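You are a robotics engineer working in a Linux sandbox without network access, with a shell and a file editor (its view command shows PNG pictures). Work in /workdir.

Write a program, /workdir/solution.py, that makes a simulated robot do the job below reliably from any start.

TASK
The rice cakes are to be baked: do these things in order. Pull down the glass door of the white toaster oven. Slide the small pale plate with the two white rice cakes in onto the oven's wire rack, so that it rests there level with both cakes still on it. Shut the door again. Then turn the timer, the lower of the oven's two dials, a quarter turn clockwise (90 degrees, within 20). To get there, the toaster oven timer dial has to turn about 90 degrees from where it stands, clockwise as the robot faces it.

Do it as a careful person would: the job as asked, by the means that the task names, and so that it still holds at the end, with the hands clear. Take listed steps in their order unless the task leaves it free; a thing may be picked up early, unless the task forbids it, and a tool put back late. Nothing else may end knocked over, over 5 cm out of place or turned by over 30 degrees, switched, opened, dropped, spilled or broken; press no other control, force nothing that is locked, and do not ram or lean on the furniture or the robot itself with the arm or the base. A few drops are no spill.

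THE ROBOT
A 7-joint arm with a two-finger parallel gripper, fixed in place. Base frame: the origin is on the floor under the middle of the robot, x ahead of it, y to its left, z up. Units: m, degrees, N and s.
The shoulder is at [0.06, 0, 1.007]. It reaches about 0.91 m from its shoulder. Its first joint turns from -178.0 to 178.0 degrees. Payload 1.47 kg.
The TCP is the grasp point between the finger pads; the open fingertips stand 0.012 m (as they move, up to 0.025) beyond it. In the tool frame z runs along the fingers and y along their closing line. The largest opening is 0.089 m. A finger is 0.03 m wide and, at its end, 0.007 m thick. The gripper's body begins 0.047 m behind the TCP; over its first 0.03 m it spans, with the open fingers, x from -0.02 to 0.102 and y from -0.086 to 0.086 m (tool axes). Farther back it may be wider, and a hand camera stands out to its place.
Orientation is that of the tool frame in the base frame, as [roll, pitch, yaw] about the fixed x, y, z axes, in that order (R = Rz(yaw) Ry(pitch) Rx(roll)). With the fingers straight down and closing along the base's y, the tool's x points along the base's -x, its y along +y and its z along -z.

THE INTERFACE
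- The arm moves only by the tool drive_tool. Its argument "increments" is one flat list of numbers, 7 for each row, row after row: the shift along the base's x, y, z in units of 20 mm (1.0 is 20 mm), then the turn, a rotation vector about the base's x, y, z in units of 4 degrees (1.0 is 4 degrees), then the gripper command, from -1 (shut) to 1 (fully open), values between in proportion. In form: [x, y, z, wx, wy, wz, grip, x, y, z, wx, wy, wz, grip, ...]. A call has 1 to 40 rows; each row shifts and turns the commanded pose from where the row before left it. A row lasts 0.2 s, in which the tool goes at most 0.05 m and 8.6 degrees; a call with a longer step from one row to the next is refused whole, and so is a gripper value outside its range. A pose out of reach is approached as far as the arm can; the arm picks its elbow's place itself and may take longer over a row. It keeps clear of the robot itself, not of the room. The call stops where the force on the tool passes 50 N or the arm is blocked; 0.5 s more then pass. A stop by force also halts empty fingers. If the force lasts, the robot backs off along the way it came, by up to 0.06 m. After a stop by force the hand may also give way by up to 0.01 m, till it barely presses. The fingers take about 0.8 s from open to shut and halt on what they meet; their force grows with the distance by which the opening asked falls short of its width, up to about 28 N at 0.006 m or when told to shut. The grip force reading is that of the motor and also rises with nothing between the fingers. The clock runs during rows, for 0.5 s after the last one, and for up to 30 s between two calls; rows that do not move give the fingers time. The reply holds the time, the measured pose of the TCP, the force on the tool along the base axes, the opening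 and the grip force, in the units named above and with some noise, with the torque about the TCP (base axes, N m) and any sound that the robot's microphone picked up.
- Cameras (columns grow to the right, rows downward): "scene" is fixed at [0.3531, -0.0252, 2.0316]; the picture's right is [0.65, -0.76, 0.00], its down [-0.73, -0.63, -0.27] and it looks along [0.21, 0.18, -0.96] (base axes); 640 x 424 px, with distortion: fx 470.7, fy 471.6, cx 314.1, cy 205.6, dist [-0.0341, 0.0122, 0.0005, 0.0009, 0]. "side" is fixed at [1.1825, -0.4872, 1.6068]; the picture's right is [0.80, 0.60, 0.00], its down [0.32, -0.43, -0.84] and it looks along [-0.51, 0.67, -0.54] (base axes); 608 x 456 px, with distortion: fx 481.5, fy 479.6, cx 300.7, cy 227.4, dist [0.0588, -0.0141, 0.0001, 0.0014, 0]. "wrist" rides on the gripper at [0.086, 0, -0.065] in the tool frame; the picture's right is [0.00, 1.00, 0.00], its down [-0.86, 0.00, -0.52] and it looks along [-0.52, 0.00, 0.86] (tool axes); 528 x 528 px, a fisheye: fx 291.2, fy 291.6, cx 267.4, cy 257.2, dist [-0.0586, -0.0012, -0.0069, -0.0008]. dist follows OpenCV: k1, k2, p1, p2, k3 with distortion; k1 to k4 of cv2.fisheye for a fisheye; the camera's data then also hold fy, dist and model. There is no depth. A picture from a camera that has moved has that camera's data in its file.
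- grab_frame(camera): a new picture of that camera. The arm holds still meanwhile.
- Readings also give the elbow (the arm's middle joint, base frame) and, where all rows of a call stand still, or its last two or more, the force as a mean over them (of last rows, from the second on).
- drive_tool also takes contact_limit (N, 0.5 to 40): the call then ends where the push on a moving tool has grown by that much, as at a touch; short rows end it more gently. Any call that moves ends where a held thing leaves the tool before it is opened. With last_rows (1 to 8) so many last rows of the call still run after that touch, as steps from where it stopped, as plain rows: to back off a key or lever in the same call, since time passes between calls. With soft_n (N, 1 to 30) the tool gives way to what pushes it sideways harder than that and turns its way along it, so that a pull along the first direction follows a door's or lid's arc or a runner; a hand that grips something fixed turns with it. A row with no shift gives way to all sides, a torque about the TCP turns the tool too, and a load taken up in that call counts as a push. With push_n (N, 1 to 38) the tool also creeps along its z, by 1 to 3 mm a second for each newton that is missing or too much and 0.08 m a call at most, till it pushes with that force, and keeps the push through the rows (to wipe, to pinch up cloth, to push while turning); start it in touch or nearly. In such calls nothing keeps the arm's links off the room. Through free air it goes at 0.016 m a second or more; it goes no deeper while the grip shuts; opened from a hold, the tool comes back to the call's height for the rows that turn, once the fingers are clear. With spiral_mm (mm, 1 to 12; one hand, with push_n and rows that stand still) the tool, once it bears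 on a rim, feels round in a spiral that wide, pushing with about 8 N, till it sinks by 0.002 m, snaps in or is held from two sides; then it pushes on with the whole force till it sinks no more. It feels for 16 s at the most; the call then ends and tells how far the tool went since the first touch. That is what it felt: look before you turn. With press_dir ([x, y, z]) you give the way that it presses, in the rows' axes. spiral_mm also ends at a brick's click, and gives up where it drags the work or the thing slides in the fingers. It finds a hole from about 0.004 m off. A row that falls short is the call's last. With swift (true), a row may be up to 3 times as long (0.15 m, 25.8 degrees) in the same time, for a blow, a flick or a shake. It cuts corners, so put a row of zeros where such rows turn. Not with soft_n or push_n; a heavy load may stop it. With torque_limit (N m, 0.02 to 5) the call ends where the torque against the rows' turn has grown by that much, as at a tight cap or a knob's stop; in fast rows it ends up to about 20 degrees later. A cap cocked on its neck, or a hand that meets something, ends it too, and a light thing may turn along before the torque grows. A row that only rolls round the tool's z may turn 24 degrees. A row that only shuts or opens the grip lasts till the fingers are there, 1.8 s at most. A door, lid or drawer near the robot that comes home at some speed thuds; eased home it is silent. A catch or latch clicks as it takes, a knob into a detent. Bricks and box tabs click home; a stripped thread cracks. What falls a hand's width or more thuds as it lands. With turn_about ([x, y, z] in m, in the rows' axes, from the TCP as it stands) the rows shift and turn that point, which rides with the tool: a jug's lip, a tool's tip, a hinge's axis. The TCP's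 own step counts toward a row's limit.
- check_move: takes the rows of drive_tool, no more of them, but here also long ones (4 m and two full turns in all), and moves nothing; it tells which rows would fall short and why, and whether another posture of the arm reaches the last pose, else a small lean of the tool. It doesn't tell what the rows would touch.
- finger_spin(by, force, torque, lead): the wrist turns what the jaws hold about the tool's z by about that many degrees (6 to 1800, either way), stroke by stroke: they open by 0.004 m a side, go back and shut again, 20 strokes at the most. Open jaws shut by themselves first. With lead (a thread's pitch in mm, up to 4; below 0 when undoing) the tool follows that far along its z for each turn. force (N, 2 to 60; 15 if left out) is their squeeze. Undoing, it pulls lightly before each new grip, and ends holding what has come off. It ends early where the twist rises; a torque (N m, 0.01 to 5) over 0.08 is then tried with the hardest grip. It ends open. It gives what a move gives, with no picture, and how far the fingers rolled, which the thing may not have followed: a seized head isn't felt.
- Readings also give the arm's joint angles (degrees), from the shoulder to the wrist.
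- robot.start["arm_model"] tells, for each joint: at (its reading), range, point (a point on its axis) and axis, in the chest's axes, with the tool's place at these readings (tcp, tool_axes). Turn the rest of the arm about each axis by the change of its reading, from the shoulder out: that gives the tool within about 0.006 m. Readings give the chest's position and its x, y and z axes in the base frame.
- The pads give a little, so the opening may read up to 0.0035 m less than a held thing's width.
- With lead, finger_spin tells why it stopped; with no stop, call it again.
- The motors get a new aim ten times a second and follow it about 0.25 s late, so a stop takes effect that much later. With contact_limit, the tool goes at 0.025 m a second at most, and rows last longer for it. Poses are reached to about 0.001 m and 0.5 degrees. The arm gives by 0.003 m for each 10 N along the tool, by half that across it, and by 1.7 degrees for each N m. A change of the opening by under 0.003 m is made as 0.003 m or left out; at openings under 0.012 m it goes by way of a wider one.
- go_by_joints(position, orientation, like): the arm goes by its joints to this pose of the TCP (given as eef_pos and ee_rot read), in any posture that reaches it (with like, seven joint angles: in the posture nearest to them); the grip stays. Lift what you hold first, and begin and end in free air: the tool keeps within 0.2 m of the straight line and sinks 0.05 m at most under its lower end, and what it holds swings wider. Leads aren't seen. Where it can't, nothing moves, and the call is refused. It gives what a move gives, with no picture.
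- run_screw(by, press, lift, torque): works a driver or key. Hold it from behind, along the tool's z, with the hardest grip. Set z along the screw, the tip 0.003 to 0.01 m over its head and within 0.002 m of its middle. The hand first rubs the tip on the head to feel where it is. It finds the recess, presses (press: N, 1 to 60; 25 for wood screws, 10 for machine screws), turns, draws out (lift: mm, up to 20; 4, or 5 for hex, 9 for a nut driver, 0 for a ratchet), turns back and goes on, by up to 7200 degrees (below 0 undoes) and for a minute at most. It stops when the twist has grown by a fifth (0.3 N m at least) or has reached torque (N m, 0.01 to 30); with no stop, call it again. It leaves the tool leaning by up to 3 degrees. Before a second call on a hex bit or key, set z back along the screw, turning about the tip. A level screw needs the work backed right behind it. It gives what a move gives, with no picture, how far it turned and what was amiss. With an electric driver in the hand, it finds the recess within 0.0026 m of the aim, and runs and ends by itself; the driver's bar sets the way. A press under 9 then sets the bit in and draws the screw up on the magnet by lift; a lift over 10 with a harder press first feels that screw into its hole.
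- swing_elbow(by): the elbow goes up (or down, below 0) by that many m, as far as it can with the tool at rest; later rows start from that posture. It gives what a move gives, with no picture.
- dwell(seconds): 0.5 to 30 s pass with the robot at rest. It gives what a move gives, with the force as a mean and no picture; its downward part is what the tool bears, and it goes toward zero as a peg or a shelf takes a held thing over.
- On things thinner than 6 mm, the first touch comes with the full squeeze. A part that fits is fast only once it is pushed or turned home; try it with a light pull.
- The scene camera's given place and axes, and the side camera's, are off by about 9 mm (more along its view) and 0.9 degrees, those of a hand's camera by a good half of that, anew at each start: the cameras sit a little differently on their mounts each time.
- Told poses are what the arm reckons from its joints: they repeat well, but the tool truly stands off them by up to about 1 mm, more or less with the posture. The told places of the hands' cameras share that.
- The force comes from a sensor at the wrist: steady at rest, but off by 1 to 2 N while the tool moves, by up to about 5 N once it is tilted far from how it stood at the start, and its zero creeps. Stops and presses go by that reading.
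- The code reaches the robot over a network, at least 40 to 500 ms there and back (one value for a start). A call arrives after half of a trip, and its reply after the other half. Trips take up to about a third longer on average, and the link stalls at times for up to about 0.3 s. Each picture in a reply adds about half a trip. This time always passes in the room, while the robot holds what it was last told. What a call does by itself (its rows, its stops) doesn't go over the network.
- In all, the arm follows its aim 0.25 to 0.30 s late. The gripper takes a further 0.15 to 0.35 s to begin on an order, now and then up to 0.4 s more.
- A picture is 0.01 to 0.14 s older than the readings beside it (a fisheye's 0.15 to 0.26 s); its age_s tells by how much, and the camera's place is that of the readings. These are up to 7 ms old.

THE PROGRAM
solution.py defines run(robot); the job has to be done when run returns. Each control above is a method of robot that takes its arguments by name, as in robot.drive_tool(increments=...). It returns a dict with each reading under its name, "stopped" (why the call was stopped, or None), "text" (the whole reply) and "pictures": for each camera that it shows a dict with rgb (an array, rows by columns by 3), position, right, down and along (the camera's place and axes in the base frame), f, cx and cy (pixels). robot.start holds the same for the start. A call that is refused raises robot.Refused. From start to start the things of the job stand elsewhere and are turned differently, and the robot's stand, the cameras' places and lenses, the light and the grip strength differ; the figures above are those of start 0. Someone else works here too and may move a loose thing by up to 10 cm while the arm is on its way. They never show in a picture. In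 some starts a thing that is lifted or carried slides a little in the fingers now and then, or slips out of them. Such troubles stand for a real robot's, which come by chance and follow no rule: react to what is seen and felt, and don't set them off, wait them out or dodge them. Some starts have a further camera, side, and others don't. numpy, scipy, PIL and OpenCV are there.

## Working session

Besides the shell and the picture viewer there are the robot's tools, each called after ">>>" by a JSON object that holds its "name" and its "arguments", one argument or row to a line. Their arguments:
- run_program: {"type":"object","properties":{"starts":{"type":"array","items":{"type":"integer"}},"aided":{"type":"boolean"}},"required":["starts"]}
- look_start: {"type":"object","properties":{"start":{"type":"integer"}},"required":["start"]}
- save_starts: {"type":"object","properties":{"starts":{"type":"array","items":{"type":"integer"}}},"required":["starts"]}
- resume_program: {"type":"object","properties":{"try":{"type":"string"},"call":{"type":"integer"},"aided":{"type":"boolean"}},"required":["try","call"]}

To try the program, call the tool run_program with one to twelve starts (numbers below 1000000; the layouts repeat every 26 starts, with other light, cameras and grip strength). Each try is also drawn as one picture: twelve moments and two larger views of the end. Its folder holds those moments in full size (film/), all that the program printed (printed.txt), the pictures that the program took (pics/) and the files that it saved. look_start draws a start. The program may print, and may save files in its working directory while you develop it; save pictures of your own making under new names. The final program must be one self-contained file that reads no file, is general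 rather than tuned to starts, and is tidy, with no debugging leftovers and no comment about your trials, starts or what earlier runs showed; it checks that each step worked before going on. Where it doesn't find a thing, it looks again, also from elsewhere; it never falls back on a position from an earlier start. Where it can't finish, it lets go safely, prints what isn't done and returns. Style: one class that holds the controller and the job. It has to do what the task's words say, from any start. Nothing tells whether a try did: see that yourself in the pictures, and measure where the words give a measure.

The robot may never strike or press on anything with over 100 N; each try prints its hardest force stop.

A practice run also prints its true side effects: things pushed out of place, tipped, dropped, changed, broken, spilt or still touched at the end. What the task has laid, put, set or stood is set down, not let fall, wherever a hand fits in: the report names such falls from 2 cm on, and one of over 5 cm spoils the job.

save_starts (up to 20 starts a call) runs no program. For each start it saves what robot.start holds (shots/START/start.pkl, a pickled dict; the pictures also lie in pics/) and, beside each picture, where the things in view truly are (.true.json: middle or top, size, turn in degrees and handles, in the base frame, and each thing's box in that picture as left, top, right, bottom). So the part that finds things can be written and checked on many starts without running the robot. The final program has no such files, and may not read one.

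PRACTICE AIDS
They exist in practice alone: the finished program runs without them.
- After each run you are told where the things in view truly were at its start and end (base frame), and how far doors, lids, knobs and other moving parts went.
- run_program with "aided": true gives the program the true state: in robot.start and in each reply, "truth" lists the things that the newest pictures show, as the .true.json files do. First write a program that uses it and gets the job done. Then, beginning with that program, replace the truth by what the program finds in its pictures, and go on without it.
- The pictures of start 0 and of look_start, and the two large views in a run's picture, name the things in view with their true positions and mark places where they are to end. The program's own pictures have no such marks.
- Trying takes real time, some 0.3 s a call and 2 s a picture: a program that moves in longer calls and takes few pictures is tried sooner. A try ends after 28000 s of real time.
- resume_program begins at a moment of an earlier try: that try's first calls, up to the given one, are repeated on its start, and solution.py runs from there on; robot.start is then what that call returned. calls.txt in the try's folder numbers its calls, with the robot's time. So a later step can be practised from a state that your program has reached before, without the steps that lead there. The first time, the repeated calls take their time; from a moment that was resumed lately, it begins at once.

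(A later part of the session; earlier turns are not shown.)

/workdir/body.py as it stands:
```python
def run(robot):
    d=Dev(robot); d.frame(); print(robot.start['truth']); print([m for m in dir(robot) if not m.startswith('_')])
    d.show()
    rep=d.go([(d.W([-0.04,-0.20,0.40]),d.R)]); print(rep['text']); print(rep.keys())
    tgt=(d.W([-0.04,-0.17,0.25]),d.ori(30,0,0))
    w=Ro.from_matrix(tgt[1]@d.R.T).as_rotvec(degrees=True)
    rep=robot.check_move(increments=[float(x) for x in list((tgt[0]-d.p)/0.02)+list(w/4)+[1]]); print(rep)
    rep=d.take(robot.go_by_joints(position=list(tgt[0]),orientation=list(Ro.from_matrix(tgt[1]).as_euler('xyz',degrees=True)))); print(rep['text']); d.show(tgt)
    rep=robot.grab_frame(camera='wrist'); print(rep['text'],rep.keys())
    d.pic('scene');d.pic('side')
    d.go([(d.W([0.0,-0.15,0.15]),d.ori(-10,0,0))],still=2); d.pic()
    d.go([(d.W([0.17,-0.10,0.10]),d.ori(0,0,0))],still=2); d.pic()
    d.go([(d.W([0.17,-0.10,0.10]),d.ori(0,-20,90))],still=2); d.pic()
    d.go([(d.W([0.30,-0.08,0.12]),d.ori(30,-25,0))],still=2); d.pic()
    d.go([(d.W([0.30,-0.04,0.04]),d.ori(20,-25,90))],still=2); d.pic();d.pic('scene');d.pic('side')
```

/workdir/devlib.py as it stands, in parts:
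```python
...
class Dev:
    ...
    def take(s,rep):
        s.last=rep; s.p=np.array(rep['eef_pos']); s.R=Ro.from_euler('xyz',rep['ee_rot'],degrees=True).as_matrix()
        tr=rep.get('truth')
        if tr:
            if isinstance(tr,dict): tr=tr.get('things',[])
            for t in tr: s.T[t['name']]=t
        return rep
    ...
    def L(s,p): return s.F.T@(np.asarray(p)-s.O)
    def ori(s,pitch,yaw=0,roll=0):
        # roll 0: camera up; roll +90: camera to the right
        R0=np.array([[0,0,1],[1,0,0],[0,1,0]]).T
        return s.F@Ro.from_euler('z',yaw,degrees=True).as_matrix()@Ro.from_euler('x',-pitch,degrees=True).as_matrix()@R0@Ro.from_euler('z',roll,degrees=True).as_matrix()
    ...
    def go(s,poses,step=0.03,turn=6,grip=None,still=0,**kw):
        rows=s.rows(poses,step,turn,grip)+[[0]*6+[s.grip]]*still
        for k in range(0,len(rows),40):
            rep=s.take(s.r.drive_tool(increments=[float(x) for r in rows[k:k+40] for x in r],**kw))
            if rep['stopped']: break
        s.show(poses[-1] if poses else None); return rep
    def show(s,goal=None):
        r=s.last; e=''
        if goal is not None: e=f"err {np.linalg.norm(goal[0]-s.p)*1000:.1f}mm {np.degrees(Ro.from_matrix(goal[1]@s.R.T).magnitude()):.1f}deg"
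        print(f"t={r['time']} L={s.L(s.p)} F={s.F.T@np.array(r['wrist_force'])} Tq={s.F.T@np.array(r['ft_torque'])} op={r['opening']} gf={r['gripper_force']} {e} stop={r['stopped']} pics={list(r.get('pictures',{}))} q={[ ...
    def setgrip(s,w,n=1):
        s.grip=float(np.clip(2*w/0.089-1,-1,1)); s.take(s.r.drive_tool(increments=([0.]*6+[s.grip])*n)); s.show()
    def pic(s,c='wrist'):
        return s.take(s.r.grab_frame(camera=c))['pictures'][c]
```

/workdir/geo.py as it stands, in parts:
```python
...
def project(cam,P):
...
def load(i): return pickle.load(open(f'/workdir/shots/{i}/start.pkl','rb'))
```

```bash
cd /workdir; ls -R runs/002_start0; cut -c1-700 runs/002_start0/printed.txt | head -30; cat runs/002_start0/calls.txt | cut -c1-300
sed -i "s/        s.last=rep; s.p=np.array(rep\['eef_pos'\]); s.R=Ro.from_euler('xyz',rep\['ee_rot'\],degrees=True).as_matrix()/        if 'eef_pos' in rep: s.last=rep; s.p=np.array(rep['eef_pos']); s.R=Ro.from_euler('xyz',rep['ee_rot'],degrees=True).as_matrix()/" devlib.py
sed -i "s/; print(robot.start\['truth'\]).*//; s/; print(rep\['text'\]); print(rep.keys())//; s/; print(rep)$//" body.py; cat devlib.py body.py > solution.py
```

```text
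runs/002_start0:
calls.txt
film
film.png
pics
printed.txt
solution.py

runs/002_start0/film:
00_0s.png
01_0s.png
02_0s.png
03_4s.png
04_4s.png
05_4s.png
06_4s.png
07_4s.png
08_4s.png
09_5s.png
10_5s.png
11_5s.png

runs/002_start0/pics:
000_scene.json
000_scene.png
000_side.json
000_side.png
000_wrist.json
000_wrist.png
004_wrist.json
004_wrist.png
005_scene.json
005_scene.png
[{'name': 'toaster oven door', 'centre': [0.564, 0.336, 0.988], 'handles': [[0.531, 0.308, 1.078]], 'moves': 'turns', 'axis': [0.71, -0.71, 0.0], 'pivot': [0.592, 0.309, 0.872], 'now': -0.0, 'shut_open': [0.0, 88.0]}, {'name': 'small plate', 'centre': [0.951, 0.156, 0.862], 'size': [0.165, 0.167, 0.024], 'yaw': -157.0, 'tilt': 0, 'foot_top_z': [0.85, 0.874]}, {'name': 'toaster oven timer dial', 'centre': [0.703, 0.178, 0.94], 'handles': [[0.704, 0.179, 0.94]], 'moves': 'turns', 'axis': [0.71, 0.71, 0.0], 'pivot': [0.71, 0.185, 0.94], 'now': 0.0, 'shut_open': [0.0, 270.0]}, {'name': 'bottle cap', 'centre': [0.403, 0.545, 1.045], 'size': [0.032, 0.032, 0.016], 'yaw': -45.0, 'tilt': 0, 'foot_to
['Refused', 'start']
t=0.0 L=[-0.1601 -0.2472  0.394 ] F=[0. 0. 0.] Tq=[0. 0. 0.] op=0.0889 gf=0.1  stop=None pics=['scene', 'wrist', 'side'] q=['joint angles: [45.2, -15.1, 0.1, 85.7, 0.0, 109.5, -134.7]'] door=-0.0
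t=1.6 L=[-0.0392 -0.1998  0.4003] F=[ 0.1414  0.1414 -0.1   ] Tq=[-0.0141  0.0141  0.    ] op=0.0889 gf=0.1 err 0.8mm 0.1deg stop=None pics=[] q=['joint angles: [38.5, -1.6, -9.9, 70.4, -0.2, 111.1, -151.5]', "joints allow a turn about the tool's z of: [320.0, -20.0]"] door=-0.0
time: 1.6
eef_pos: [0.423, 0.1955, 1.2503]
ee_rot: [179.9, 0.0, 180.0]
wrist_force: [0.2, 0.0, -0.1]
ft_torque: [0.0, 0.02, 0.0]
opening: 0.0889
gripper_force: 0.1
joint angles: [38.5, -1.6, -9.9, 70.4, -0.2, 111.1, -151.5]
elbow: [0.0999, 0.02, 1.3008]
joints allow a turn about the tool's z of: [320.0, -20.0]
chest position: [0.0001, 0.0001, 1.0071]
chest axes: [[1.0, 0.0, 0.0], [0.0, 1.0, 0.0], [0.0, 0.0, 1.0]]
dict_keys(['stopped', 'text', 'time', 'eef_pos', 'ee_rot', 'wrist_force', 'ft_torque', 'opening', 'gripper_force', 'joint angles', 'elbow', "joints allow a turn about the tool's z of", 'chest position', 'chest axes', 'truth', 'pictures'])
{'stopped': None, 'text': 'every row is in reach', 'every row is in reach': '', 'truth': [{'name': 'toaster oven door', 'centre': [0.564, 0.336, 0.988], 'handles': [[0.531, 0.308, 1.078]], 'moves': 'turns', 'axis': [0.71, -0.71, 0.0], 'pivot': [0.592, 0.309, 0.872], 'now': -0.0, 'shut_open': [0.0, 88.0]}, {'name': 'small plate', 'centre': [0.951, 0.156, 0.862], 'size': [0.165, 0.167, 0.024], 'yaw': -157.0, 'tilt': 0, 'foot_top_z': [0.85, 0.874]}, {'name': 'toaster oven timer dial', 'centre': [0.703, 0.178, 0.94], 'handles': [[0.704, 0.179, 0.94]], 'moves': 'turns', 'axis': [0.71, 0.71, 0.0], 'pivot': [0.71, 0.185, 0.94], 'now': 0.0, 'shut_open': [0.0, 270.0]}, {'name': 'toaster oven temperat
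time: 4.2
eef_pos: [0.4438, 0.2168, 1.0998]
ee_rot: [179.8, -60.3, 45.0]
wrist_force: [0.1, 0.1, 0.3]
ft_torque: [-0.03, 0.03, 0.0]
opening: 0.0889
gripper_force: 0.0
joint angles: [10.2, -40.0, 16.2, 150.9, 77.0, 24.9, -77.5]
elbow: [-0.0901, -0.0121, 1.2638]
chest position: [0.0001, 0.0001, 1.0071]
chest axes: [[1.0, 0.0, 0.0], [0.0, 1.0, 0.0], [0.0, 0.0, 1.0]]
t=4.2 L=[-0.0396 -0.17    0.2498] F=[-0.      0.1414  0.3   ] Tq=[-0.0424  0.      0.    ] op=0.0889 gf=0.0 err 0.4mm 0.4deg stop=None pics=[] q=['joint angles: [10.2, -40.0, 16.2, 150.9, 77.0, 24.9, -77.5]'] door=-0.0
1 1.6 s drive_tool
2 1.7 s check_move
3 4.2 s go_by_joints
4 4.3 s grab_frame
5 4.5 s grab_frame
```

>>> {"name": "run_program", "arguments": {
  "starts": [0],
  "aided": true
}}

```text
start 0: the program ran to its end; ended at 23 s after 18 calls; force stops 0; side effects: none; picture: runs/003_start0/film.png
truly, at the start (base frame, m): toaster oven door middle [0.564, 0.336, 0.988], turned to -0.0 degrees (shut 0.0, open 88.0); small plate middle [0.951, 0.156, 0.862], turned -157.0 degrees; toaster oven timer dial middle [0.703, 0.178, 0.94], turned to 0.0 degrees (shut 0.0, open 270.0); bottle cap middle [0.403, 0.545, 1.045], turned -45.0 degrees; empty tea bottle middle [0.403, 0.545, 0.95], turned -45.0 degrees
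truly, at the end (base frame, m): toaster oven door middle [0.564, 0.336, 0.988], turned to -0.0 degrees (shut 0.0, open 88.0); small plate middle [0.951, 0.156, 0.862], turned -157.0 degrees; toaster oven timer dial middle [0.703, 0.178, 0.94], turned to 0.0 degrees (shut 0.0, open 270.0); hard rice cake middle [0.933, 0.148, 0.862], turned -157.0 degrees; toaster oven temperature dial middle [0.703, 0.178, 1.035], turned to 0.0 degrees (shut 0.0, open 270.0); hard rice cake middle [0.975, 0.166, 0.862], turned -157.0 degrees; seasoning drawer middle [0.849, 0.256, 0.718], slid to 0.0 (shut 0.0, open 0.328); rice measuring cup middle [1.176, 0.041, 0.883], turned -45.0 degrees
truly, parts that move: toaster oven door turns from 0 (shut) to 88 (open) degrees: -0 at the start, -0 to -0 on the way, -0 at the end; toaster oven timer dial turns from 0 (shut) to 270 (open) degrees: 0 at the start, 0 to 0 on the way, 0 at the end; toaster oven temperature dial turns from 0 (shut) to 270 (open) degrees: 0 at the start, 0 to 0 on the way, 0 at the end; seasoning drawer slides from 0 (shut) to 328 (open) mm: 0 at the start, 0 to 0 on the way, 0 at the end
 F=[0. 0. 0.] Tq=[0. 0. 0.] op=0.0889 gf=0.1  stop=None pics=['scene', 'wrist', 'side'] q=['joint angles: [45.2, -15.1, 0.1, 85.7, 0.0, 109.5, -134.7]'] door=-0.0
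t=1.8 L=[-0.0392 -0.1996  0.3999] F=[ 0.2121 -0.2121 -0.4   ] Tq=[0.0354 0.0495 0.    ] op=0.0889 gf=0.1 err 0.9mm 0.1deg stop=None pics=[] q=['joint angles: [38.5, -1.5, -9.9, 70.4, -0.3, 111.1, -151.5]', "joints allow a turn about the tool's z of: [320.0, -20.0]"] door=-0.0
time: 4.3
eef_pos: [0.4441, 0.2164, 1.0992]
ee_rot: [-179.6, -60.1, 44.5]
wrist_force: [-0.2, 0.1, 0.0]
ft_torque: [-0.02, -0.01, -0.02]
opening: 0.0889
gripper_force: 0.0
joint angles: [10.3, -39.8, 15.9, 150.9, 76.6, 25.0, -77.1]
elbow: [-0.0891, -0.0131, 1.2638]
chest position: [0.0001, 0.0001, 1.0071]
chest axes: [[1.0, 0.0, 0.0], [0.0, 1.0, 0.0], [0.0, 0.0, 1.0]]
t=4.3 L=[-0.0391 -0.1701  0.2492] F=[-0.2121 -0.0707  0.    ] Tq=[-0.0071 -0.0212 -0.02  ] op=0.0889 gf=0.0 err 1.2mm 0.3deg stop=None pics=[] q=['joint angles: [10.3, -39.8, 15.9, 150.9, 76.6, 25.0, -77.1]'] door=-0.0
taken dict_keys(['stopped', 'text', 'taken', 'truth', 'pictures'])
t=7.1 L=[-0.0007 -0.1496  0.1503] F=[-0.5657 -0.1414  0.2   ] Tq=[-0.0212  0.0212 -0.08  ] op=0.0889 gf=0.1 err 0.9mm 0.1deg stop=None pics=[] q=['joint angles: [3.4, -7.4, 5.9, 161.6, 144.4, 79.3, -164.5]', "joints allow a turn about the tool's z of: [340.0, -10.0]"] door=-0.0
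t=9.7 L=[ 0.1702 -0.0995  0.0998] F=[-0.6364  0.2121  0.4   ] Tq=[-0.0495  0.0071 -0.09  ] op=0.0889 gf=0.1 err 0.6mm 0.3deg stop=None pics=[] q=['joint angles: [-3.3, 17.9, -1.6, 130.4, 125.8, 70.4, -154.7]', "joints allow a turn about the tool's z of: [330.0, -20.0]"] door=-0.0
t=14.0 L=[ 0.1697 -0.0998  0.1002] F=[-0.4243  0.1414 -0.1   ] Tq=[ 0.0283  0.0141 -0.07  ] op=0.0889 gf=0.1 err 0.4mm 0.4deg stop=None pics=[] q=['joint angles: [-6.0, 12.6, 10.6, 137.5, 156.5, 61.5, -80.9]', "joints allow a turn about the tool's z of: [260.0, -100.0]"] door=-0.0
t=18.4 L=[ 0.3006 -0.0804  0.1195] F=[-0.2828 -0.1414 -0.1   ] Tq=[ 0.0141 -0.0141 -0.03  ] op=0.0889 gf=0.1 err 0.9mm 0.5deg stop=None pics=[] q=['joint angles: [4.1, 21.9, 0.4, 103.6, 109.3, 13.8, -117.5]', "joints allow a turn about the tool's z of: [360.0, -60.0]"] door=-0.0
t=22.7 L=[ 0.3    -0.0397  0.0397] F=[-0.2121 -0.3536  0.3   ] Tq=[-0.0141  0.0141  0.    ] op=0.0889 gf=0.0 err 0.4mm 0.3deg stop=None pics=[] q=['joint angles: [-6.7, 35.1, 11.6, 98.4, 145.1, 24.4, -70.3]', "joints allow a turn about the tool's z of: [310.0, -200.0]"] door=-0.0
```

```bash
cd /workdir; ls runs/003_start0/pics/*.png; cat > mont.py <<'E'
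import sys
from PIL import Image
out=sys.argv[1];cols=int(sys.argv[2]);sz=int(sys.argv[3]);fs=sys.argv[4:]
ims=[Image.open(f).convert('RGB') for f in fs]
ims=[im.resize((sz,int(sz*im.size[1]/im.size[0])),Image.LANCZOS) for im in ims]
h=max(im.size[1] for im in ims)
W=Image.new('RGB',(sz*cols,h*((len(ims)+cols-1)//cols)))
for j,im in enumerate(ims): W.paste(im,((j%cols)*sz,(j//cols)*h))
W.save(out)
E
python3 mont.py pics/a.png 3 528 $(ls runs/003_start0/pics/*wrist.png | tail -6)
```

```text
runs/003_start0/pics/000_scene.png
runs/003_start0/pics/000_side.png
runs/003_start0/pics/000_wrist.png
runs/003_start0/pics/004_wrist.png
runs/003_start0/pics/005_scene.png
runs/003_start0/pics/006_side.png
runs/003_start0/pics/008_wrist.png
runs/003_start0/pics/011_wrist.png
runs/003_start0/pics/013_wrist.png
runs/003_start0/pics/016_wrist.png
runs/003_start0/pics/018_wrist.png
runs/003_start0/pics/019_scene.png
runs/003_start0/pics/020_side.png
```

View /workdir/pics/a.png

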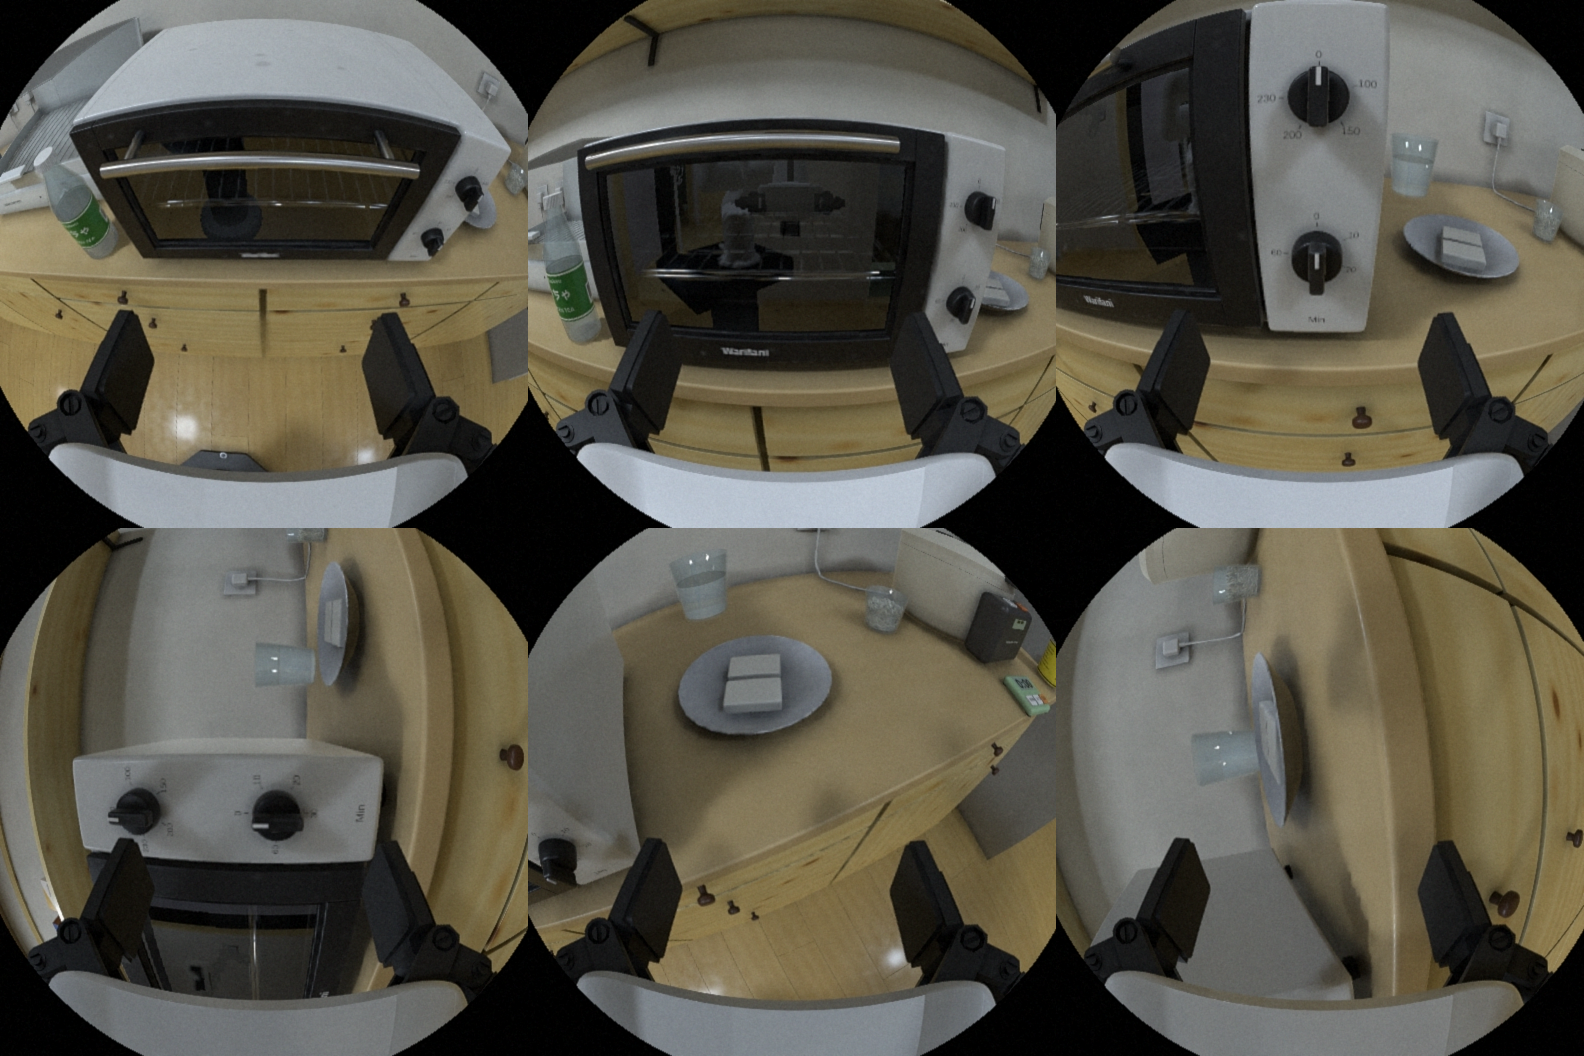

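```bash
cd /workdir; cat >> geo.py <<'E'
import json
from PIL import Image, ImageDraw
def loadpic(path):
    c=json.load(open(path.replace('.png','.json'))); c['rgb']=np.array(Image.open(path).convert('RGB')); return c
STANDS={'A':([0.592,0.309],45),'B':([0.35,-0.687],-90),'C':([0.38,0.4505],45),'D':([0.521,-0.521],-45)}
def frame(k):
    o,y=STANDS[k]; y=np.radians(y); n=np.array([np.cos(y),np.sin(y),0]); a=np.array([n[1],-n[0],0])
    return np.array([o[0],o[1],0.85]),np.array([a,n,[0,0,1]]).T
def tolocal(c,k):
    O,F=frame(k); c=dict(c); c['position']=F.T@(np.array(c['position'])-O)
    for a in('right','down','along'): c[a]=F.T@np.array(c[a])
    return c
def ortho(c,axis,val,r1,r2,res=0.0005,grid=0.02,gain=1.0):
    a=np.arange(r1[0],r1[1],res); b=np.arange(r2[1],r2[0],-res); A,B=np.meshgrid(a,b)
    V=np.full(A.shape,val)
    P={1:np.stack([A,V,B],-1),2:np.stack([A,B,V],-1),0:np.stack([V,A,B],-1)}[axis]
    uv=project(c,P.reshape(-1,3)).reshape(A.shape+(2,)).astype(np.float32)
    im=cv2.remap(c['rgb'],uv[...,0],uv[...,1],cv2.INTER_CUBIC)
    im=(255*(im/255.)**(1/gain)).astype(np.uint8)
    I=Image.fromarray(im); D=ImageDraw.Draw(I)
    if grid:
      for x in np.arange(np.ceil(r1[0]/grid),r1[1]/grid)*grid:
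        D.text(((x-r1[0])/res+2,2),f'{x*1000:.0f}',fill=(255,255,0))
        for y in np.arange(np.ceil(r2[0]/grid),r2[1]/grid)*grid:
            X,Y=(x-r1[0])/res,(r2[1]-y)/res; D.line([X-2,Y,X+2,Y],fill=(255,0,0)); D.line([X,Y-2,X,Y+2],fill=(255,0,0))
      for y in np.arange(np.ceil(r2[0]/grid),r2[1]/grid)*grid: D.text((2,(r2[1]-y)/res-5),f'{y*1000:.0f}',fill=(255,255,0))
    return I
E
python3 -c "
from geo import *
a=ortho(tolocal(loadpic('runs/003_start0/pics/008_wrist.png'),'A'),1,-0.006,(-0.24,0.26),(-0.01,0.29),gain=1.6)
b=ortho(tolocal(loadpic('runs/003_start0/pics/011_wrist.png'),'A'),1,0.0,(0.06,0.26),(-0.01,0.29),gain=1.6)
c=ortho(tolocal(loadpic('runs/003_start0/pics/016_wrist.png'),'A'),2,0.024,(0.16,0.56),(-0.1,0.25),gain=1.3,res=0.0007)
d=ortho(tolocal(loadpic('runs/003_start0/pics/016_wrist.png'),'A'),2,0.0,(0.16,0.7),(-0.1,0.25),gain=1.3,res=0.0007)
W=Image.new('RGB',(1400,1100));W.paste(a,(0,0));W.paste(b,(1000,0));W.paste(c,(0,600));W.paste(d,(600,600));W.save('pics/a.png')
"
```

```text
(no output)
```

View /workdir/pics/a.png

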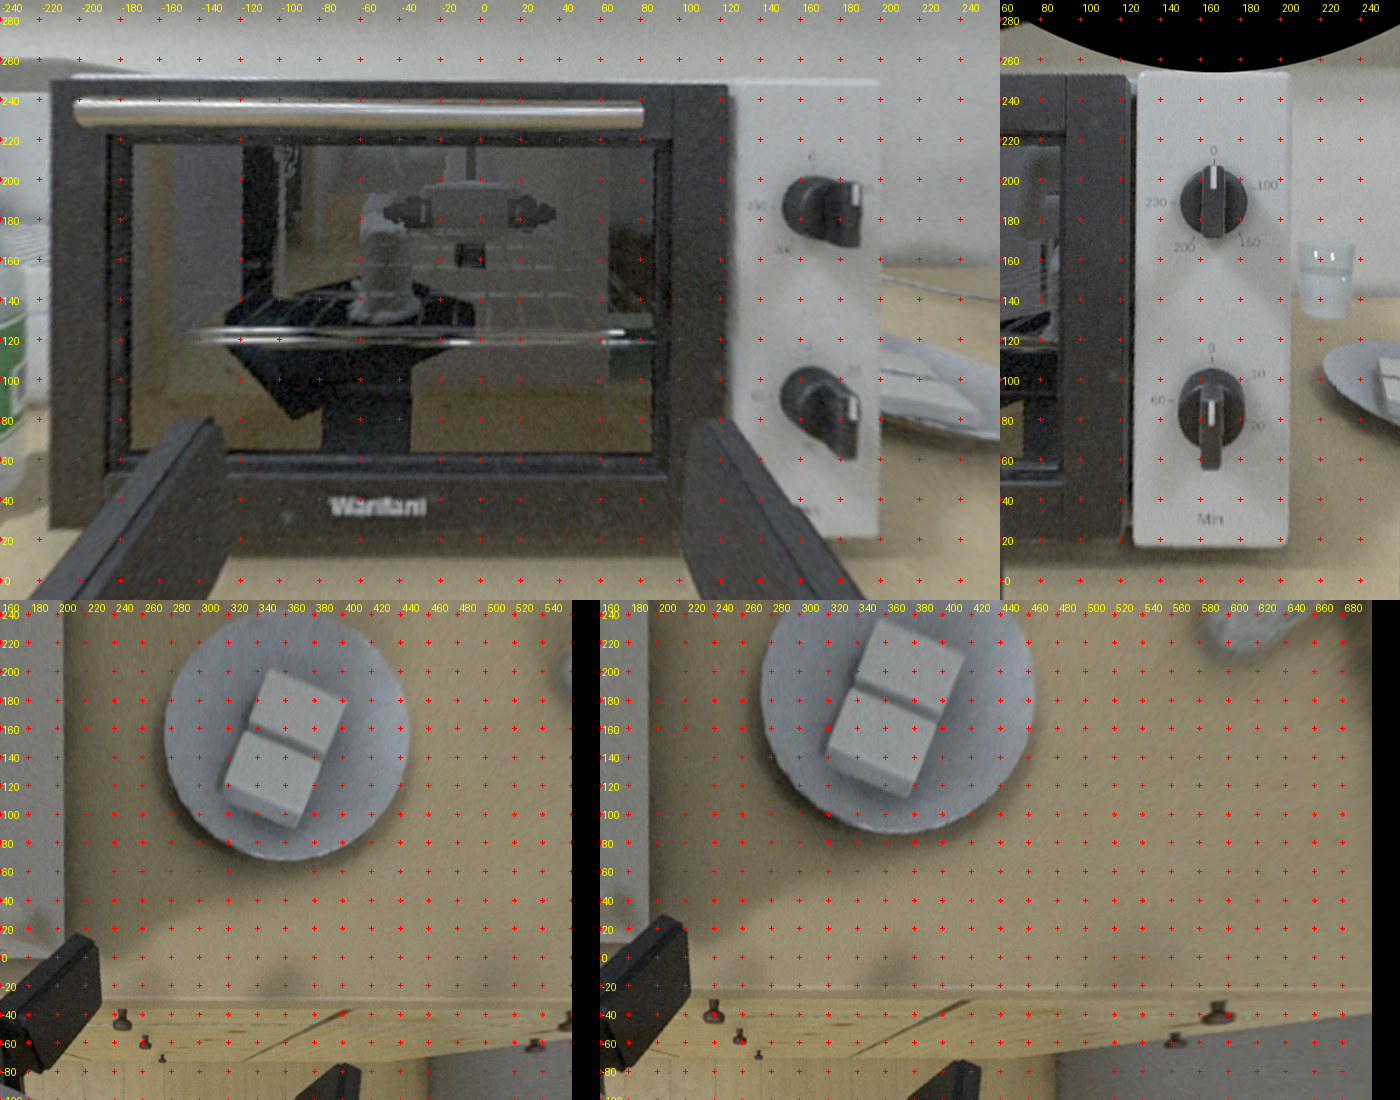

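```bash
cd /workdir; cat >> devlib.py <<'E'
    def joints(s,p,R,like=None):
        kw={} if like is None else dict(like=[float(x) for x in like])
        s.take(s.r.go_by_joints(position=[float(x) for x in p],orientation=[float(x) for x in Ro.from_matrix(R).as_euler('xyz',degrees=True)],**kw)); s.show((p,R))
    def door(s,a,u,n=-0.044,z=0.228):
        a=np.radians(a); z=z-0.022
        return s.W([u,n*np.cos(a)-z*np.sin(a),0.022+n*np.sin(a)+z*np.cos(a)])
    def az(s,p): return np.degrees(np.arctan2(p[1],p[0]-0.06))
E
cat > body.py <<'E'
def run(robot):
    d=Dev(robot); d.frame()
    p=d.door(0,-0.042); R=d.ori(25,0,90)
    d.joints(p-R[:,2]*0.10,R,[d.az(p),-30,0,140,0,-20,90])
    d.setgrip(0.04); d.pic()
    d.go([(p-R[:,2]*0.008,R)],step=0.015,still=2); d.pic()
    d.setgrip(0.0); d.pic()
    for a in (2,4,8,15,25,35,45):
        d.go([(d.door(b,-0.042)-R[:,2]*0.008,R) for b in np.linspace(a-2,a,2)],step=0.008,still=3); d.pic()
    d.setgrip(0.03); d.pic(); d.take(robot.dwell(seconds=2)); d.pic(); d.show(); d.pic('side')
    d.setgrip(0.0)
    for a,pt in ((55,20),(65,15),(75,10),(82,5),(86,5)):
        R=d.ori(pt,0,90)
        d.go([(d.door(b,-0.042)-R[:,2]*0.008,R) for b in np.linspace(a-4,a,2)],step=0.008,still=3); d.pic()
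    d.pic('side');d.pic('scene')
    d.setgrip(0.03); d.pic(); d.show()
    d.go([(d.p-R[:,2]*0.05,R)],step=0.015); d.pic(); d.show()
    d.go([(d.W([-0.04,-0.29,0.15]),d.ori(20,0,90)),(d.W([-0.04,-0.15,0.15]),d.ori(10,0,0))],grip=1); d.pic()
    d.go([(d.W([-0.04,-0.10,0.10]),d.ori(-5,0,0))],grip=1); d.pic()
    d.go([(d.W([0.04,-0.10,0.14]),d.ori(15,0,90))],grip=1); d.pic();d.pic('side')
    c=d.L(d.T['small plate']['centre'])
    d.go([(d.W([0.2,-0.15,0.16]),d.ori(20,-20,90)),(d.W([c[0]-0.06,-0.12,0.12]),d.ori(10,-10,90)),(d.W([c[0]-0.06,-0.075,0.014]),d.ori(0,-10,90))],still=2); d.pic()
    d.go([(d.W([c[0]-0.06,-0.075,0.024]),d.ori(0,-10,90))],still=2); d.pic()
    d.go([(d.W([c[0]-0.04,-0.09,0.1]),d.ori(20,-20,90)),(d.W([c[0]-0.02,-0.0,0.1]),d.ori(45,-30,0))],still=2); d.pic()
E
cat devlib.py body.py > solution.py
```

```text
(no output)
```

>>> {"name": "run_program", "arguments": {
  "starts": [10],
  "aided": true
}}

```text
start 10: the program ran to its end; ended at 61 s after 56 calls; force stops 2, the hardest at 73 N; side effects: none; picture: runs/004_start10/film.png
truly, at the start (base frame, m): toaster oven door middle [0.564, 0.336, 0.988], turned to -0.0 degrees (shut 0.0, open 88.0); small plate middle [0.91, 0.059, 0.862], turned 141.0 degrees; toaster oven timer dial middle [0.703, 0.178, 0.94], turned to 0.0 degrees (shut 0.0, open 270.0)
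truly, at the end (base frame, m): toaster oven door middle [0.482, 0.254, 0.876], turned to 88.0 degrees (shut 0.0, open 88.0); small plate middle [0.91, 0.059, 0.862], turned 141.0 degrees; toaster oven timer dial middle [0.703, 0.178, 0.94], turned to 0.0 degrees (shut 0.0, open 270.0); hard rice cake middle [0.894, 0.072, 0.862], turned 141.0 degrees; hard rice cake middle [0.93, 0.042, 0.862], turned 141.0 degrees; toaster oven temperature dial middle [0.703, 0.178, 1.035], turned to 0.0 degrees (shut 0.0, open 270.0); seasoning drawer middle [0.849, 0.256, 0.718], slid to 0.0 (shut 0.0, open 0.328); kitchen timer minute key middle [1.112, -0.23, 0.87], slid to -0.0 (shut 0.0, open 0.002); rice measuring cup middle [1.232, 0.158, 0.883], turned -45.0 degrees; kitchen timer seconds key middle [1.129, -0.253, 0.87], slid to -0.0 (shut 0.0, open 0.002); kitchen timer middle [1.146, -0.24, 0.859], turned -53.0 degrees; measuring jug middle [1.148, 0.357, 0.91], turned -45.0 degrees; kitchen timer start key middle [1.146, -0.275, 0.87], slid to -0.0 (shut 0.0, open 0.002)
truly, parts that move: toaster oven door turns from 0 (shut) to 88 (open) degrees: -0 at the start, -0 to 88 on the way, 88 at the end; toaster oven timer dial turns from 0 (shut) to 270 (open) degrees: 0 at the start, 0 to 0 on the way, 0 at the end; toaster oven temperature dial turns from 0 (shut) to 270 (open) degrees: 0 at the start, 0 to 0 on the way, 0 at the end; dish dryer timer turns from 0 (shut) to 180 (open) degrees: 0 at the start, 0 to 0 on the way, 0 at the end; seasoning drawer slides from 0 (shut) to 328 (open) mm: 0 at the start, 0 to 0 on the way, 0 at the end; lunch box drawer slides from 0 (shut) to 328 (open) mm: 0 at the start, 0 to 0 on the way, 0 at the end; kitchen timer minute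 key slides from 0 (shut) to 2 (open) mm: -0 at the start, -0 to -0 on the way, -0 at the end; kitchen timer seconds key slides from 0 (shut) to 2 (open) mm: -0 at the start, -0 to -0 on the way, -0 at the end
14 1.6971 2.5   ] Tq=[-0.4031  0.0212  0.05  ] op=0.0304 gf=0.1 err 22.1mm 0.5deg stop=None pics=[] q=['joint angles: [126.9, -72.0, -149.1, 166.5, -59.0, -73.7, 29.2]', "joints allow a turn about the tool's z of: [10.0, -220.0]"] door=88.0
t=43.9 L=[-0.0412 -0.2452 -0.0055] F=[0.1414 1.6971 2.5   ] Tq=[-0.4031  0.0212  0.05  ] op=0.0304 gf=0.1  stop=None pics=[] q=['joint angles: [126.9, -72.0, -149.1, 166.5, -59.0, -73.7, 29.2]', "joints allow a turn about the tool's z of: [10.0, -220.0]"] door=88.0
t=45.6 L=[-0.0419 -0.2464 -0.0009] F=[-0.0707  1.4849  2.4   ] Tq=[-0.396   0.0141  0.02  ] op=0.0888 gf=0.0 err 179.1mm 90.1deg stop=None pics=[] q=['joint angles: [127.1, -70.2, -148.5, 167.7, -57.7, -74.1, 29.6]', "joints allow a turn about the tool's z of: [10.0, -220.0]"] door=88.0
t=48.4 L=[-0.0414 -0.1859  0.0476] F=[-0.6364  1.0607  2.    ] Tq=[-0.3606  0.0354  0.01  ] op=0.0888 gf=0.1 err 100.6mm 59.6deg stop=stopped in row 11: the force on the tool passed its limit at 66 N (the readings are from after the stop); the commanded pose is now the measured one pics=[] q=['joint angles: [131.5, -71.2, -127.2, 166.1, -34.4, -77.7, -4.5]', "joints allow a turn about the tool's z of: [240.0, -190.0]"] door=77.3
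t=49.9 L=[-0.0238 -0.1605  0.0951] F=[ 4.2426 -5.2326  3.9   ] Tq=[-0.2616  0.1485  0.38  ] op=0.0888 gf=0.0 err 98.7mm 20.1deg stop=stopped in row 5: the force on the tool passed its limit at 73 N (the readings are from after the stop); the commanded pose is now the measured one pics=[] q=['joint angles: [119.0, -58.7, -105.8, 167.2, -15.8, -60.2, 13.6]', "joints allow a turn about the tool's z of: [230.0, -230.0]"] door=63.4
t=54.8 L=[ 0.339  -0.0718  0.0128] F=[0.2121 1.7678 2.4   ] Tq=[-0.3677  0.0707  0.01  ] op=0.0888 gf=0.1 err 4.3mm 0.6deg stop=None pics=[] q=['joint angles: [115.5, -112.7, -94.7, 102.0, -22.7, -2.9, -0.7]', "joints allow a turn about the tool's z of: [250.0, -190.0]"] door=88.0
t=56.2 L=[ 0.3408 -0.0756  0.0236] F=[0.2828 2.2627 2.3   ] Tq=[-0.3394  0.0707  0.02  ] op=0.0888 gf=0.1 err 1.1mm 0.4deg stop=None pics=[] q=['joint angles: [115.0, -111.0, -94.8, 103.2, -22.1, -4.0, 0.4]', "joints allow a turn about the tool's z of: [250.0, -200.0]"] door=88.0
t=61.1 L=[0.3823 0.0006 0.1002] F=[0.0707 1.6263 0.5   ] Tq=[-0.2192  0.0354 -0.06  ] op=0.0888 gf=0.2 err 0.9mm 0.4deg stop=None pics=[] q=['joint angles: [158.8, -49.9, -147.3, 74.1, -25.9, 18.9, -1.7]', "joints allow a turn about the tool's z of: [200.0, -190.0]"] door=88.0
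```

```bash
cd /workdir; sed -e "s/ pics=\[\]//; s/\"joints allow[^\"]*\"//; s/'joint angles: //; s/stop=None//" runs/004_start10/printed.txt | cut -c1-260 | head -24; ls runs/004_start10/pics/*.png | xargs -n1 basename | tr '\n' ' '
```

```text
t=3.3 L=[-0.0423 -0.1349  0.2699] F=[0.2121 1.4849 1.4   ] Tq=[-0.3041  0.0212  0.05  ] op=0.0888 gf=0.1 err 0.5mm 0.2deg  q=[[63.0, -37.6, -36.0, 154.0, -14.4, -4.7, 80.2]'] door=-0.0
t=4.7 L=[-0.0422 -0.1348  0.2702] F=[0.2121 1.3435 1.3   ] Tq=[-0.2828  0.0283  0.06  ] op=0.0399 gf=0.1   q=[[63.0, -37.6, -36.0, 153.9, -14.4, -4.7, 80.2]', ] door=-0.0
t=7.3 L=[-0.0419 -0.0511  0.2315] F=[-0.0707  1.3435  1.6   ] Tq=[-0.3182  0.0071  0.02  ] op=0.0399 gf=0.0 err 0.2mm 0.3deg  q=[[93.9, -20.7, -62.9, 143.4, -11.0, -16.2, 79.0]', ] door=-0.0
t=9.1 L=[-0.0419 -0.0512  0.2312] F=[0.4243 0.1414 1.6   ] Tq=[-0.3536 -0.0283  0.05  ] op=0.0115 gf=28.2   q=[[93.9, -20.7, -62.9, 143.3, -11.1, -16.1, 78.9]', ] door=-0.0
t=10.8 L=[-0.0419 -0.0518  0.2311] F=[ 1.6263 22.4153  1.9   ] Tq=[-0.3677 -0.1131 -0.32  ] op=0.0115 gf=28.0 err 6.8mm 0.5deg  q=[[93.9, -20.8, -63.0, 143.9, -11.2, -17.3, 78.7]', ] door=0.1
t=12.6 L=[-0.0419 -0.0709  0.2263] F=[0.1414 3.677  1.8   ] Tq=[-0.2404  0.0141  0.01  ] op=0.0115 gf=27.8 err 5.6mm 0.0deg  q=[[86.6, -22.8, -56.9, 147.5, -11.2, -17.0, 78.1]', ] door=5.5
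t=14.3 L=[-0.0419 -0.08    0.2236] F=[0.0707 2.8991 1.9   ] Tq=[-0.198  -0.0283 -0.02  ] op=0.0115 gf=27.7 err 0.7mm 0.2deg  q=[[84.1, -23.9, -55.1, 149.4, -11.4, -17.6, 77.6]', ] door=8.0
t=16.5 L=[-0.0419 -0.1034  0.2139] F=[-0.2121  1.6263  2.6   ] Tq=[-0.0778 -0.0212  0.01  ] op=0.0115 gf=27.9 err 1.0mm 0.1deg  q=[[78.4, -26.9, -51.2, 154.1, -11.8, -18.5, 76.4]', ] door=14.8
t=18.8 L=[-0.0419 -0.1348  0.1938] F=[0.495  0.7778 4.5   ] Tq=[-0.1556 -0.0424 -0.01  ] op=0.0115 gf=27.8 err 0.7mm 0.3deg  q=[[72.9, -30.7, -49.0, 160.7, -12.8, -20.2, 74.4]', ] door=25.1
t=21.2 L=[-0.0419 -0.1617  0.1689] F=[ 1.4142 -0.1414  4.7   ] Tq=[-0.0778 -0.0778  0.01  ] op=0.0115 gf=28.0 err 0.3mm 0.1deg  q=[[71.1, -33.0, -51.3, 166.8, -14.5, -24.0, 72.0]', ] door=35.0
t=23.5 L=[-0.0419 -0.1837  0.1397] F=[2.4042 0.1414 3.2   ] Tq=[-0.1626  0.1202  0.02  ] op=0.0115 gf=28.1 err 0.4mm 0.5deg  q=[[72.5, -32.6, -59.5, 171.4, -21.6, -29.7, 71.8]', ] door=45.0
t=24.9 L=[-0.0421 -0.183   0.1389] F=[-0.7071  0.8485  0.5   ] Tq=[-0.3748 -0.0071  0.05  ] op=0.03 gf=0.1   q=[[72.1, -32.7, -58.9, 171.1, -21.4, -28.7, 72.0]', ] door=47.1
t=27.6 L=[-0.0421 -0.1831  0.139 ] F=[0.2121 1.0607 1.6   ] Tq=[-0.3606  0.0071  0.01  ] op=0.03 gf=0.2   q=[[72.1, -32.6, -58.9, 171.1, -21.3, -28.9, 72.0]'] door=47.1
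t=29.3 L=[-0.0421 -0.183   0.1385] F=[-0.0707  1.2021  1.8   ] Tq=[-0.3606  0.0071  0.05  ] op=0.0115 gf=27.8   q=[[72.2, -32.6, -58.9, 171.1, -21.3, -28.9, 72.0]', ] door=45.2
t=31.5 L=[-0.0422 -0.1993  0.1087] F=[-0.495   9.1217  1.9   ] Tq=[-0.2051  0.1485  0.1   ] op=0.0115 gf=28.1 err 2.9mm 0.4deg  q=[[93.4, -28.6, -86.2, 174.8, -26.9, -48.9, 66.4]', ] door=54.3
t=34.1 L=[-0.0419 -0.2123  0.0706] F=[-1.9799  9.4752  2.2   ] Tq=[-0.1838 -0.     -0.01  ] op=0.0115 gf=27.9 err 0.9mm 0.2deg  q=[[117.6, -42.5, -116.3, 175.1, -30.0, -63.1, 48.5]', ] door=65.1
t=36.4 L=[-0.0421 -0.2181  0.0341] F=[-0.3536 10.3945  2.4   ] Tq=[-0.2263  0.2263  0.2   ] op=0.0115 gf=27.6 err 0.2mm 0.1deg  q=[[126.5, -59.1, -132.9, 171.4, -40.0, -70.9, 35.3]', ] door=75.0
t=38.6 L=[-0.0423 -0.2184  0.0088] F=[-1.2728  8.061   3.5   ] Tq=[-0.198   0.0141  0.04  ] op=0.0115 gf=28.1 err 1.1mm 0.1deg  q=[[129.7, -70.4, -142.1, 165.5, -51.5, -73.9, 30.6]', ] door=81.7
t=40.5 L=[-0.0424 -0.2173 -0.0069] F=[-1.4849  7.7075  3.8   ] Tq=[-0.2475 -0.0071  0.01  ] op=0.0115 gf=27.9 err 0.8mm 0.3deg  q=[[130.6, -74.1, -144.2, 163.3, -53.0, -74.3, 28.9]', ] door=86.0
t=42.6 L=[-0.0424 -0.2173 -0.0071] F=[-0.1414  1.2728  2.7   ] Tq=[-0.4384  0.0141  0.01  ] op=0.0304 gf=0.1   q=[[130.6, -74.3, -144.2, 163.2, -53.0, -74.3, 28.8]', ] door=88.0
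t=42.6 L=[-0.0424 -0.2173 -0.0071] F=[-0.1414  1.2728  2.7   ] Tq=[-0.4384  0.0141  0.01  ] op=0.0304 gf=0.1   q=[[130.6, -74.3, -144.2, 163.2, -53.0, -74.3, 28.8]', ] door=88.0
t=43.9 L=[-0.0412 -0.2452 -0.0055] F=[0.1414 1.6971 2.5   ] Tq=[-0.4031  0.0212  0.05  ] op=0.0304 gf=0.1 err 22.1mm 0.5deg  q=[[126.9, -72.0, -149.1, 166.5, -59.0, -73.7, 29.2]', ] door=88.0
t=43.9 L=[-0.0412 -0.2452 -0.0055] F=[0.1414 1.6971 2.5   ] Tq=[-0.4031  0.0212  0.05  ] op=0.0304 gf=0.1   q=[[126.9, -72.0, -149.1, 166.5, -59.0, -73.7, 29.2]', ] door=88.0
t=45.6 L=[-0.0419 -0.2464 -0.0009] F=[-0.0707  1.4849  2.4   ] Tq=[-0.396   0.0141  0.02  ] op=0.0888 gf=0.0 err 179.1mm 90.1deg  q=[[127.1, -70.2, -148.5, 167.7, -57.7, -74.1, 29.6]', ] door=88.0
000_scene.png 000_side.png 000_wrist.png 003_wrist.png 006_wrist.png 008_wrist.png 010_wrist.png 013_wrist.png 015_wrist.png 017_wrist.png 020_wrist.png 022_wrist.png 024_wrist.png 027_wrist.png 029_wrist.png 030_side.png 034_wrist.png 036_wrist.png 038_wrist.png 041_wrist.png 043_wrist.png 044_side.png 045_scene.png 047_wrist.png 049_wrist.png 051_wrist.png 054_wrist.png 056_wrist.png 057_side.png 060_wrist.png 062_wrist.png 065_wrist.png 
```

View /workdir/runs/004_start10/film.png

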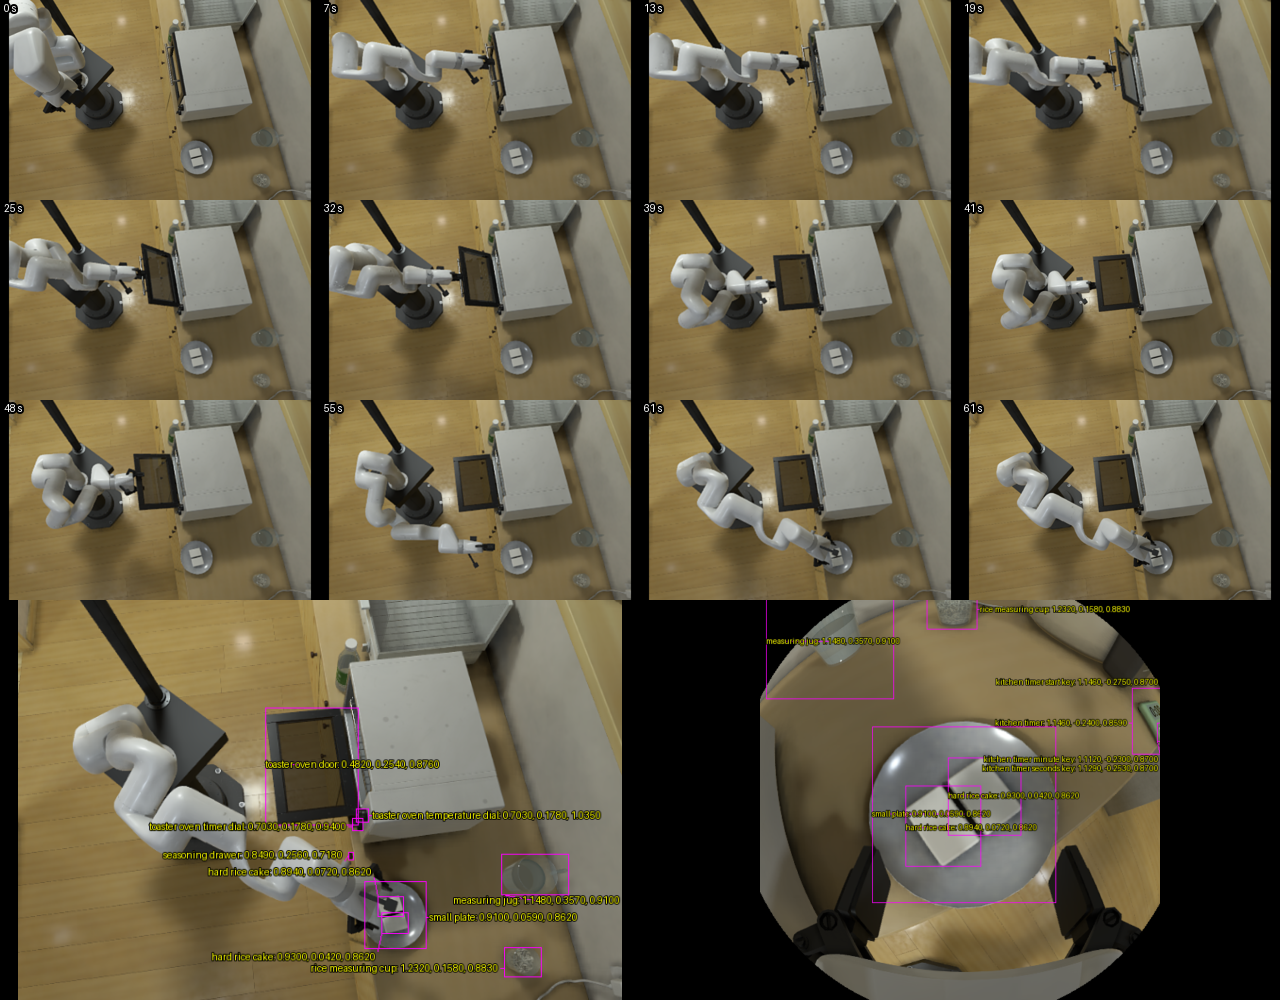

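```bash
cd /workdir; P=runs/004_start10/pics; python3 - <<'E'
from PIL import Image
import numpy as np
P='runs/004_start10/pics/'
W=Image.new('RGB',(528*3,528*2))
for j,f in enumerate(['008_wrist','024_wrist','043_wrist','060_wrist','062_wrist','065_wrist']):
    a=np.array(Image.open(P+f+'.png').convert('RGB'))/255.
    W.paste(Image.fromarray((255*a**0.65).astype('uint8')),((j%3)*528,(j//3)*528))
W.save('pics/a.png')
E
```

```text
(no output)
```

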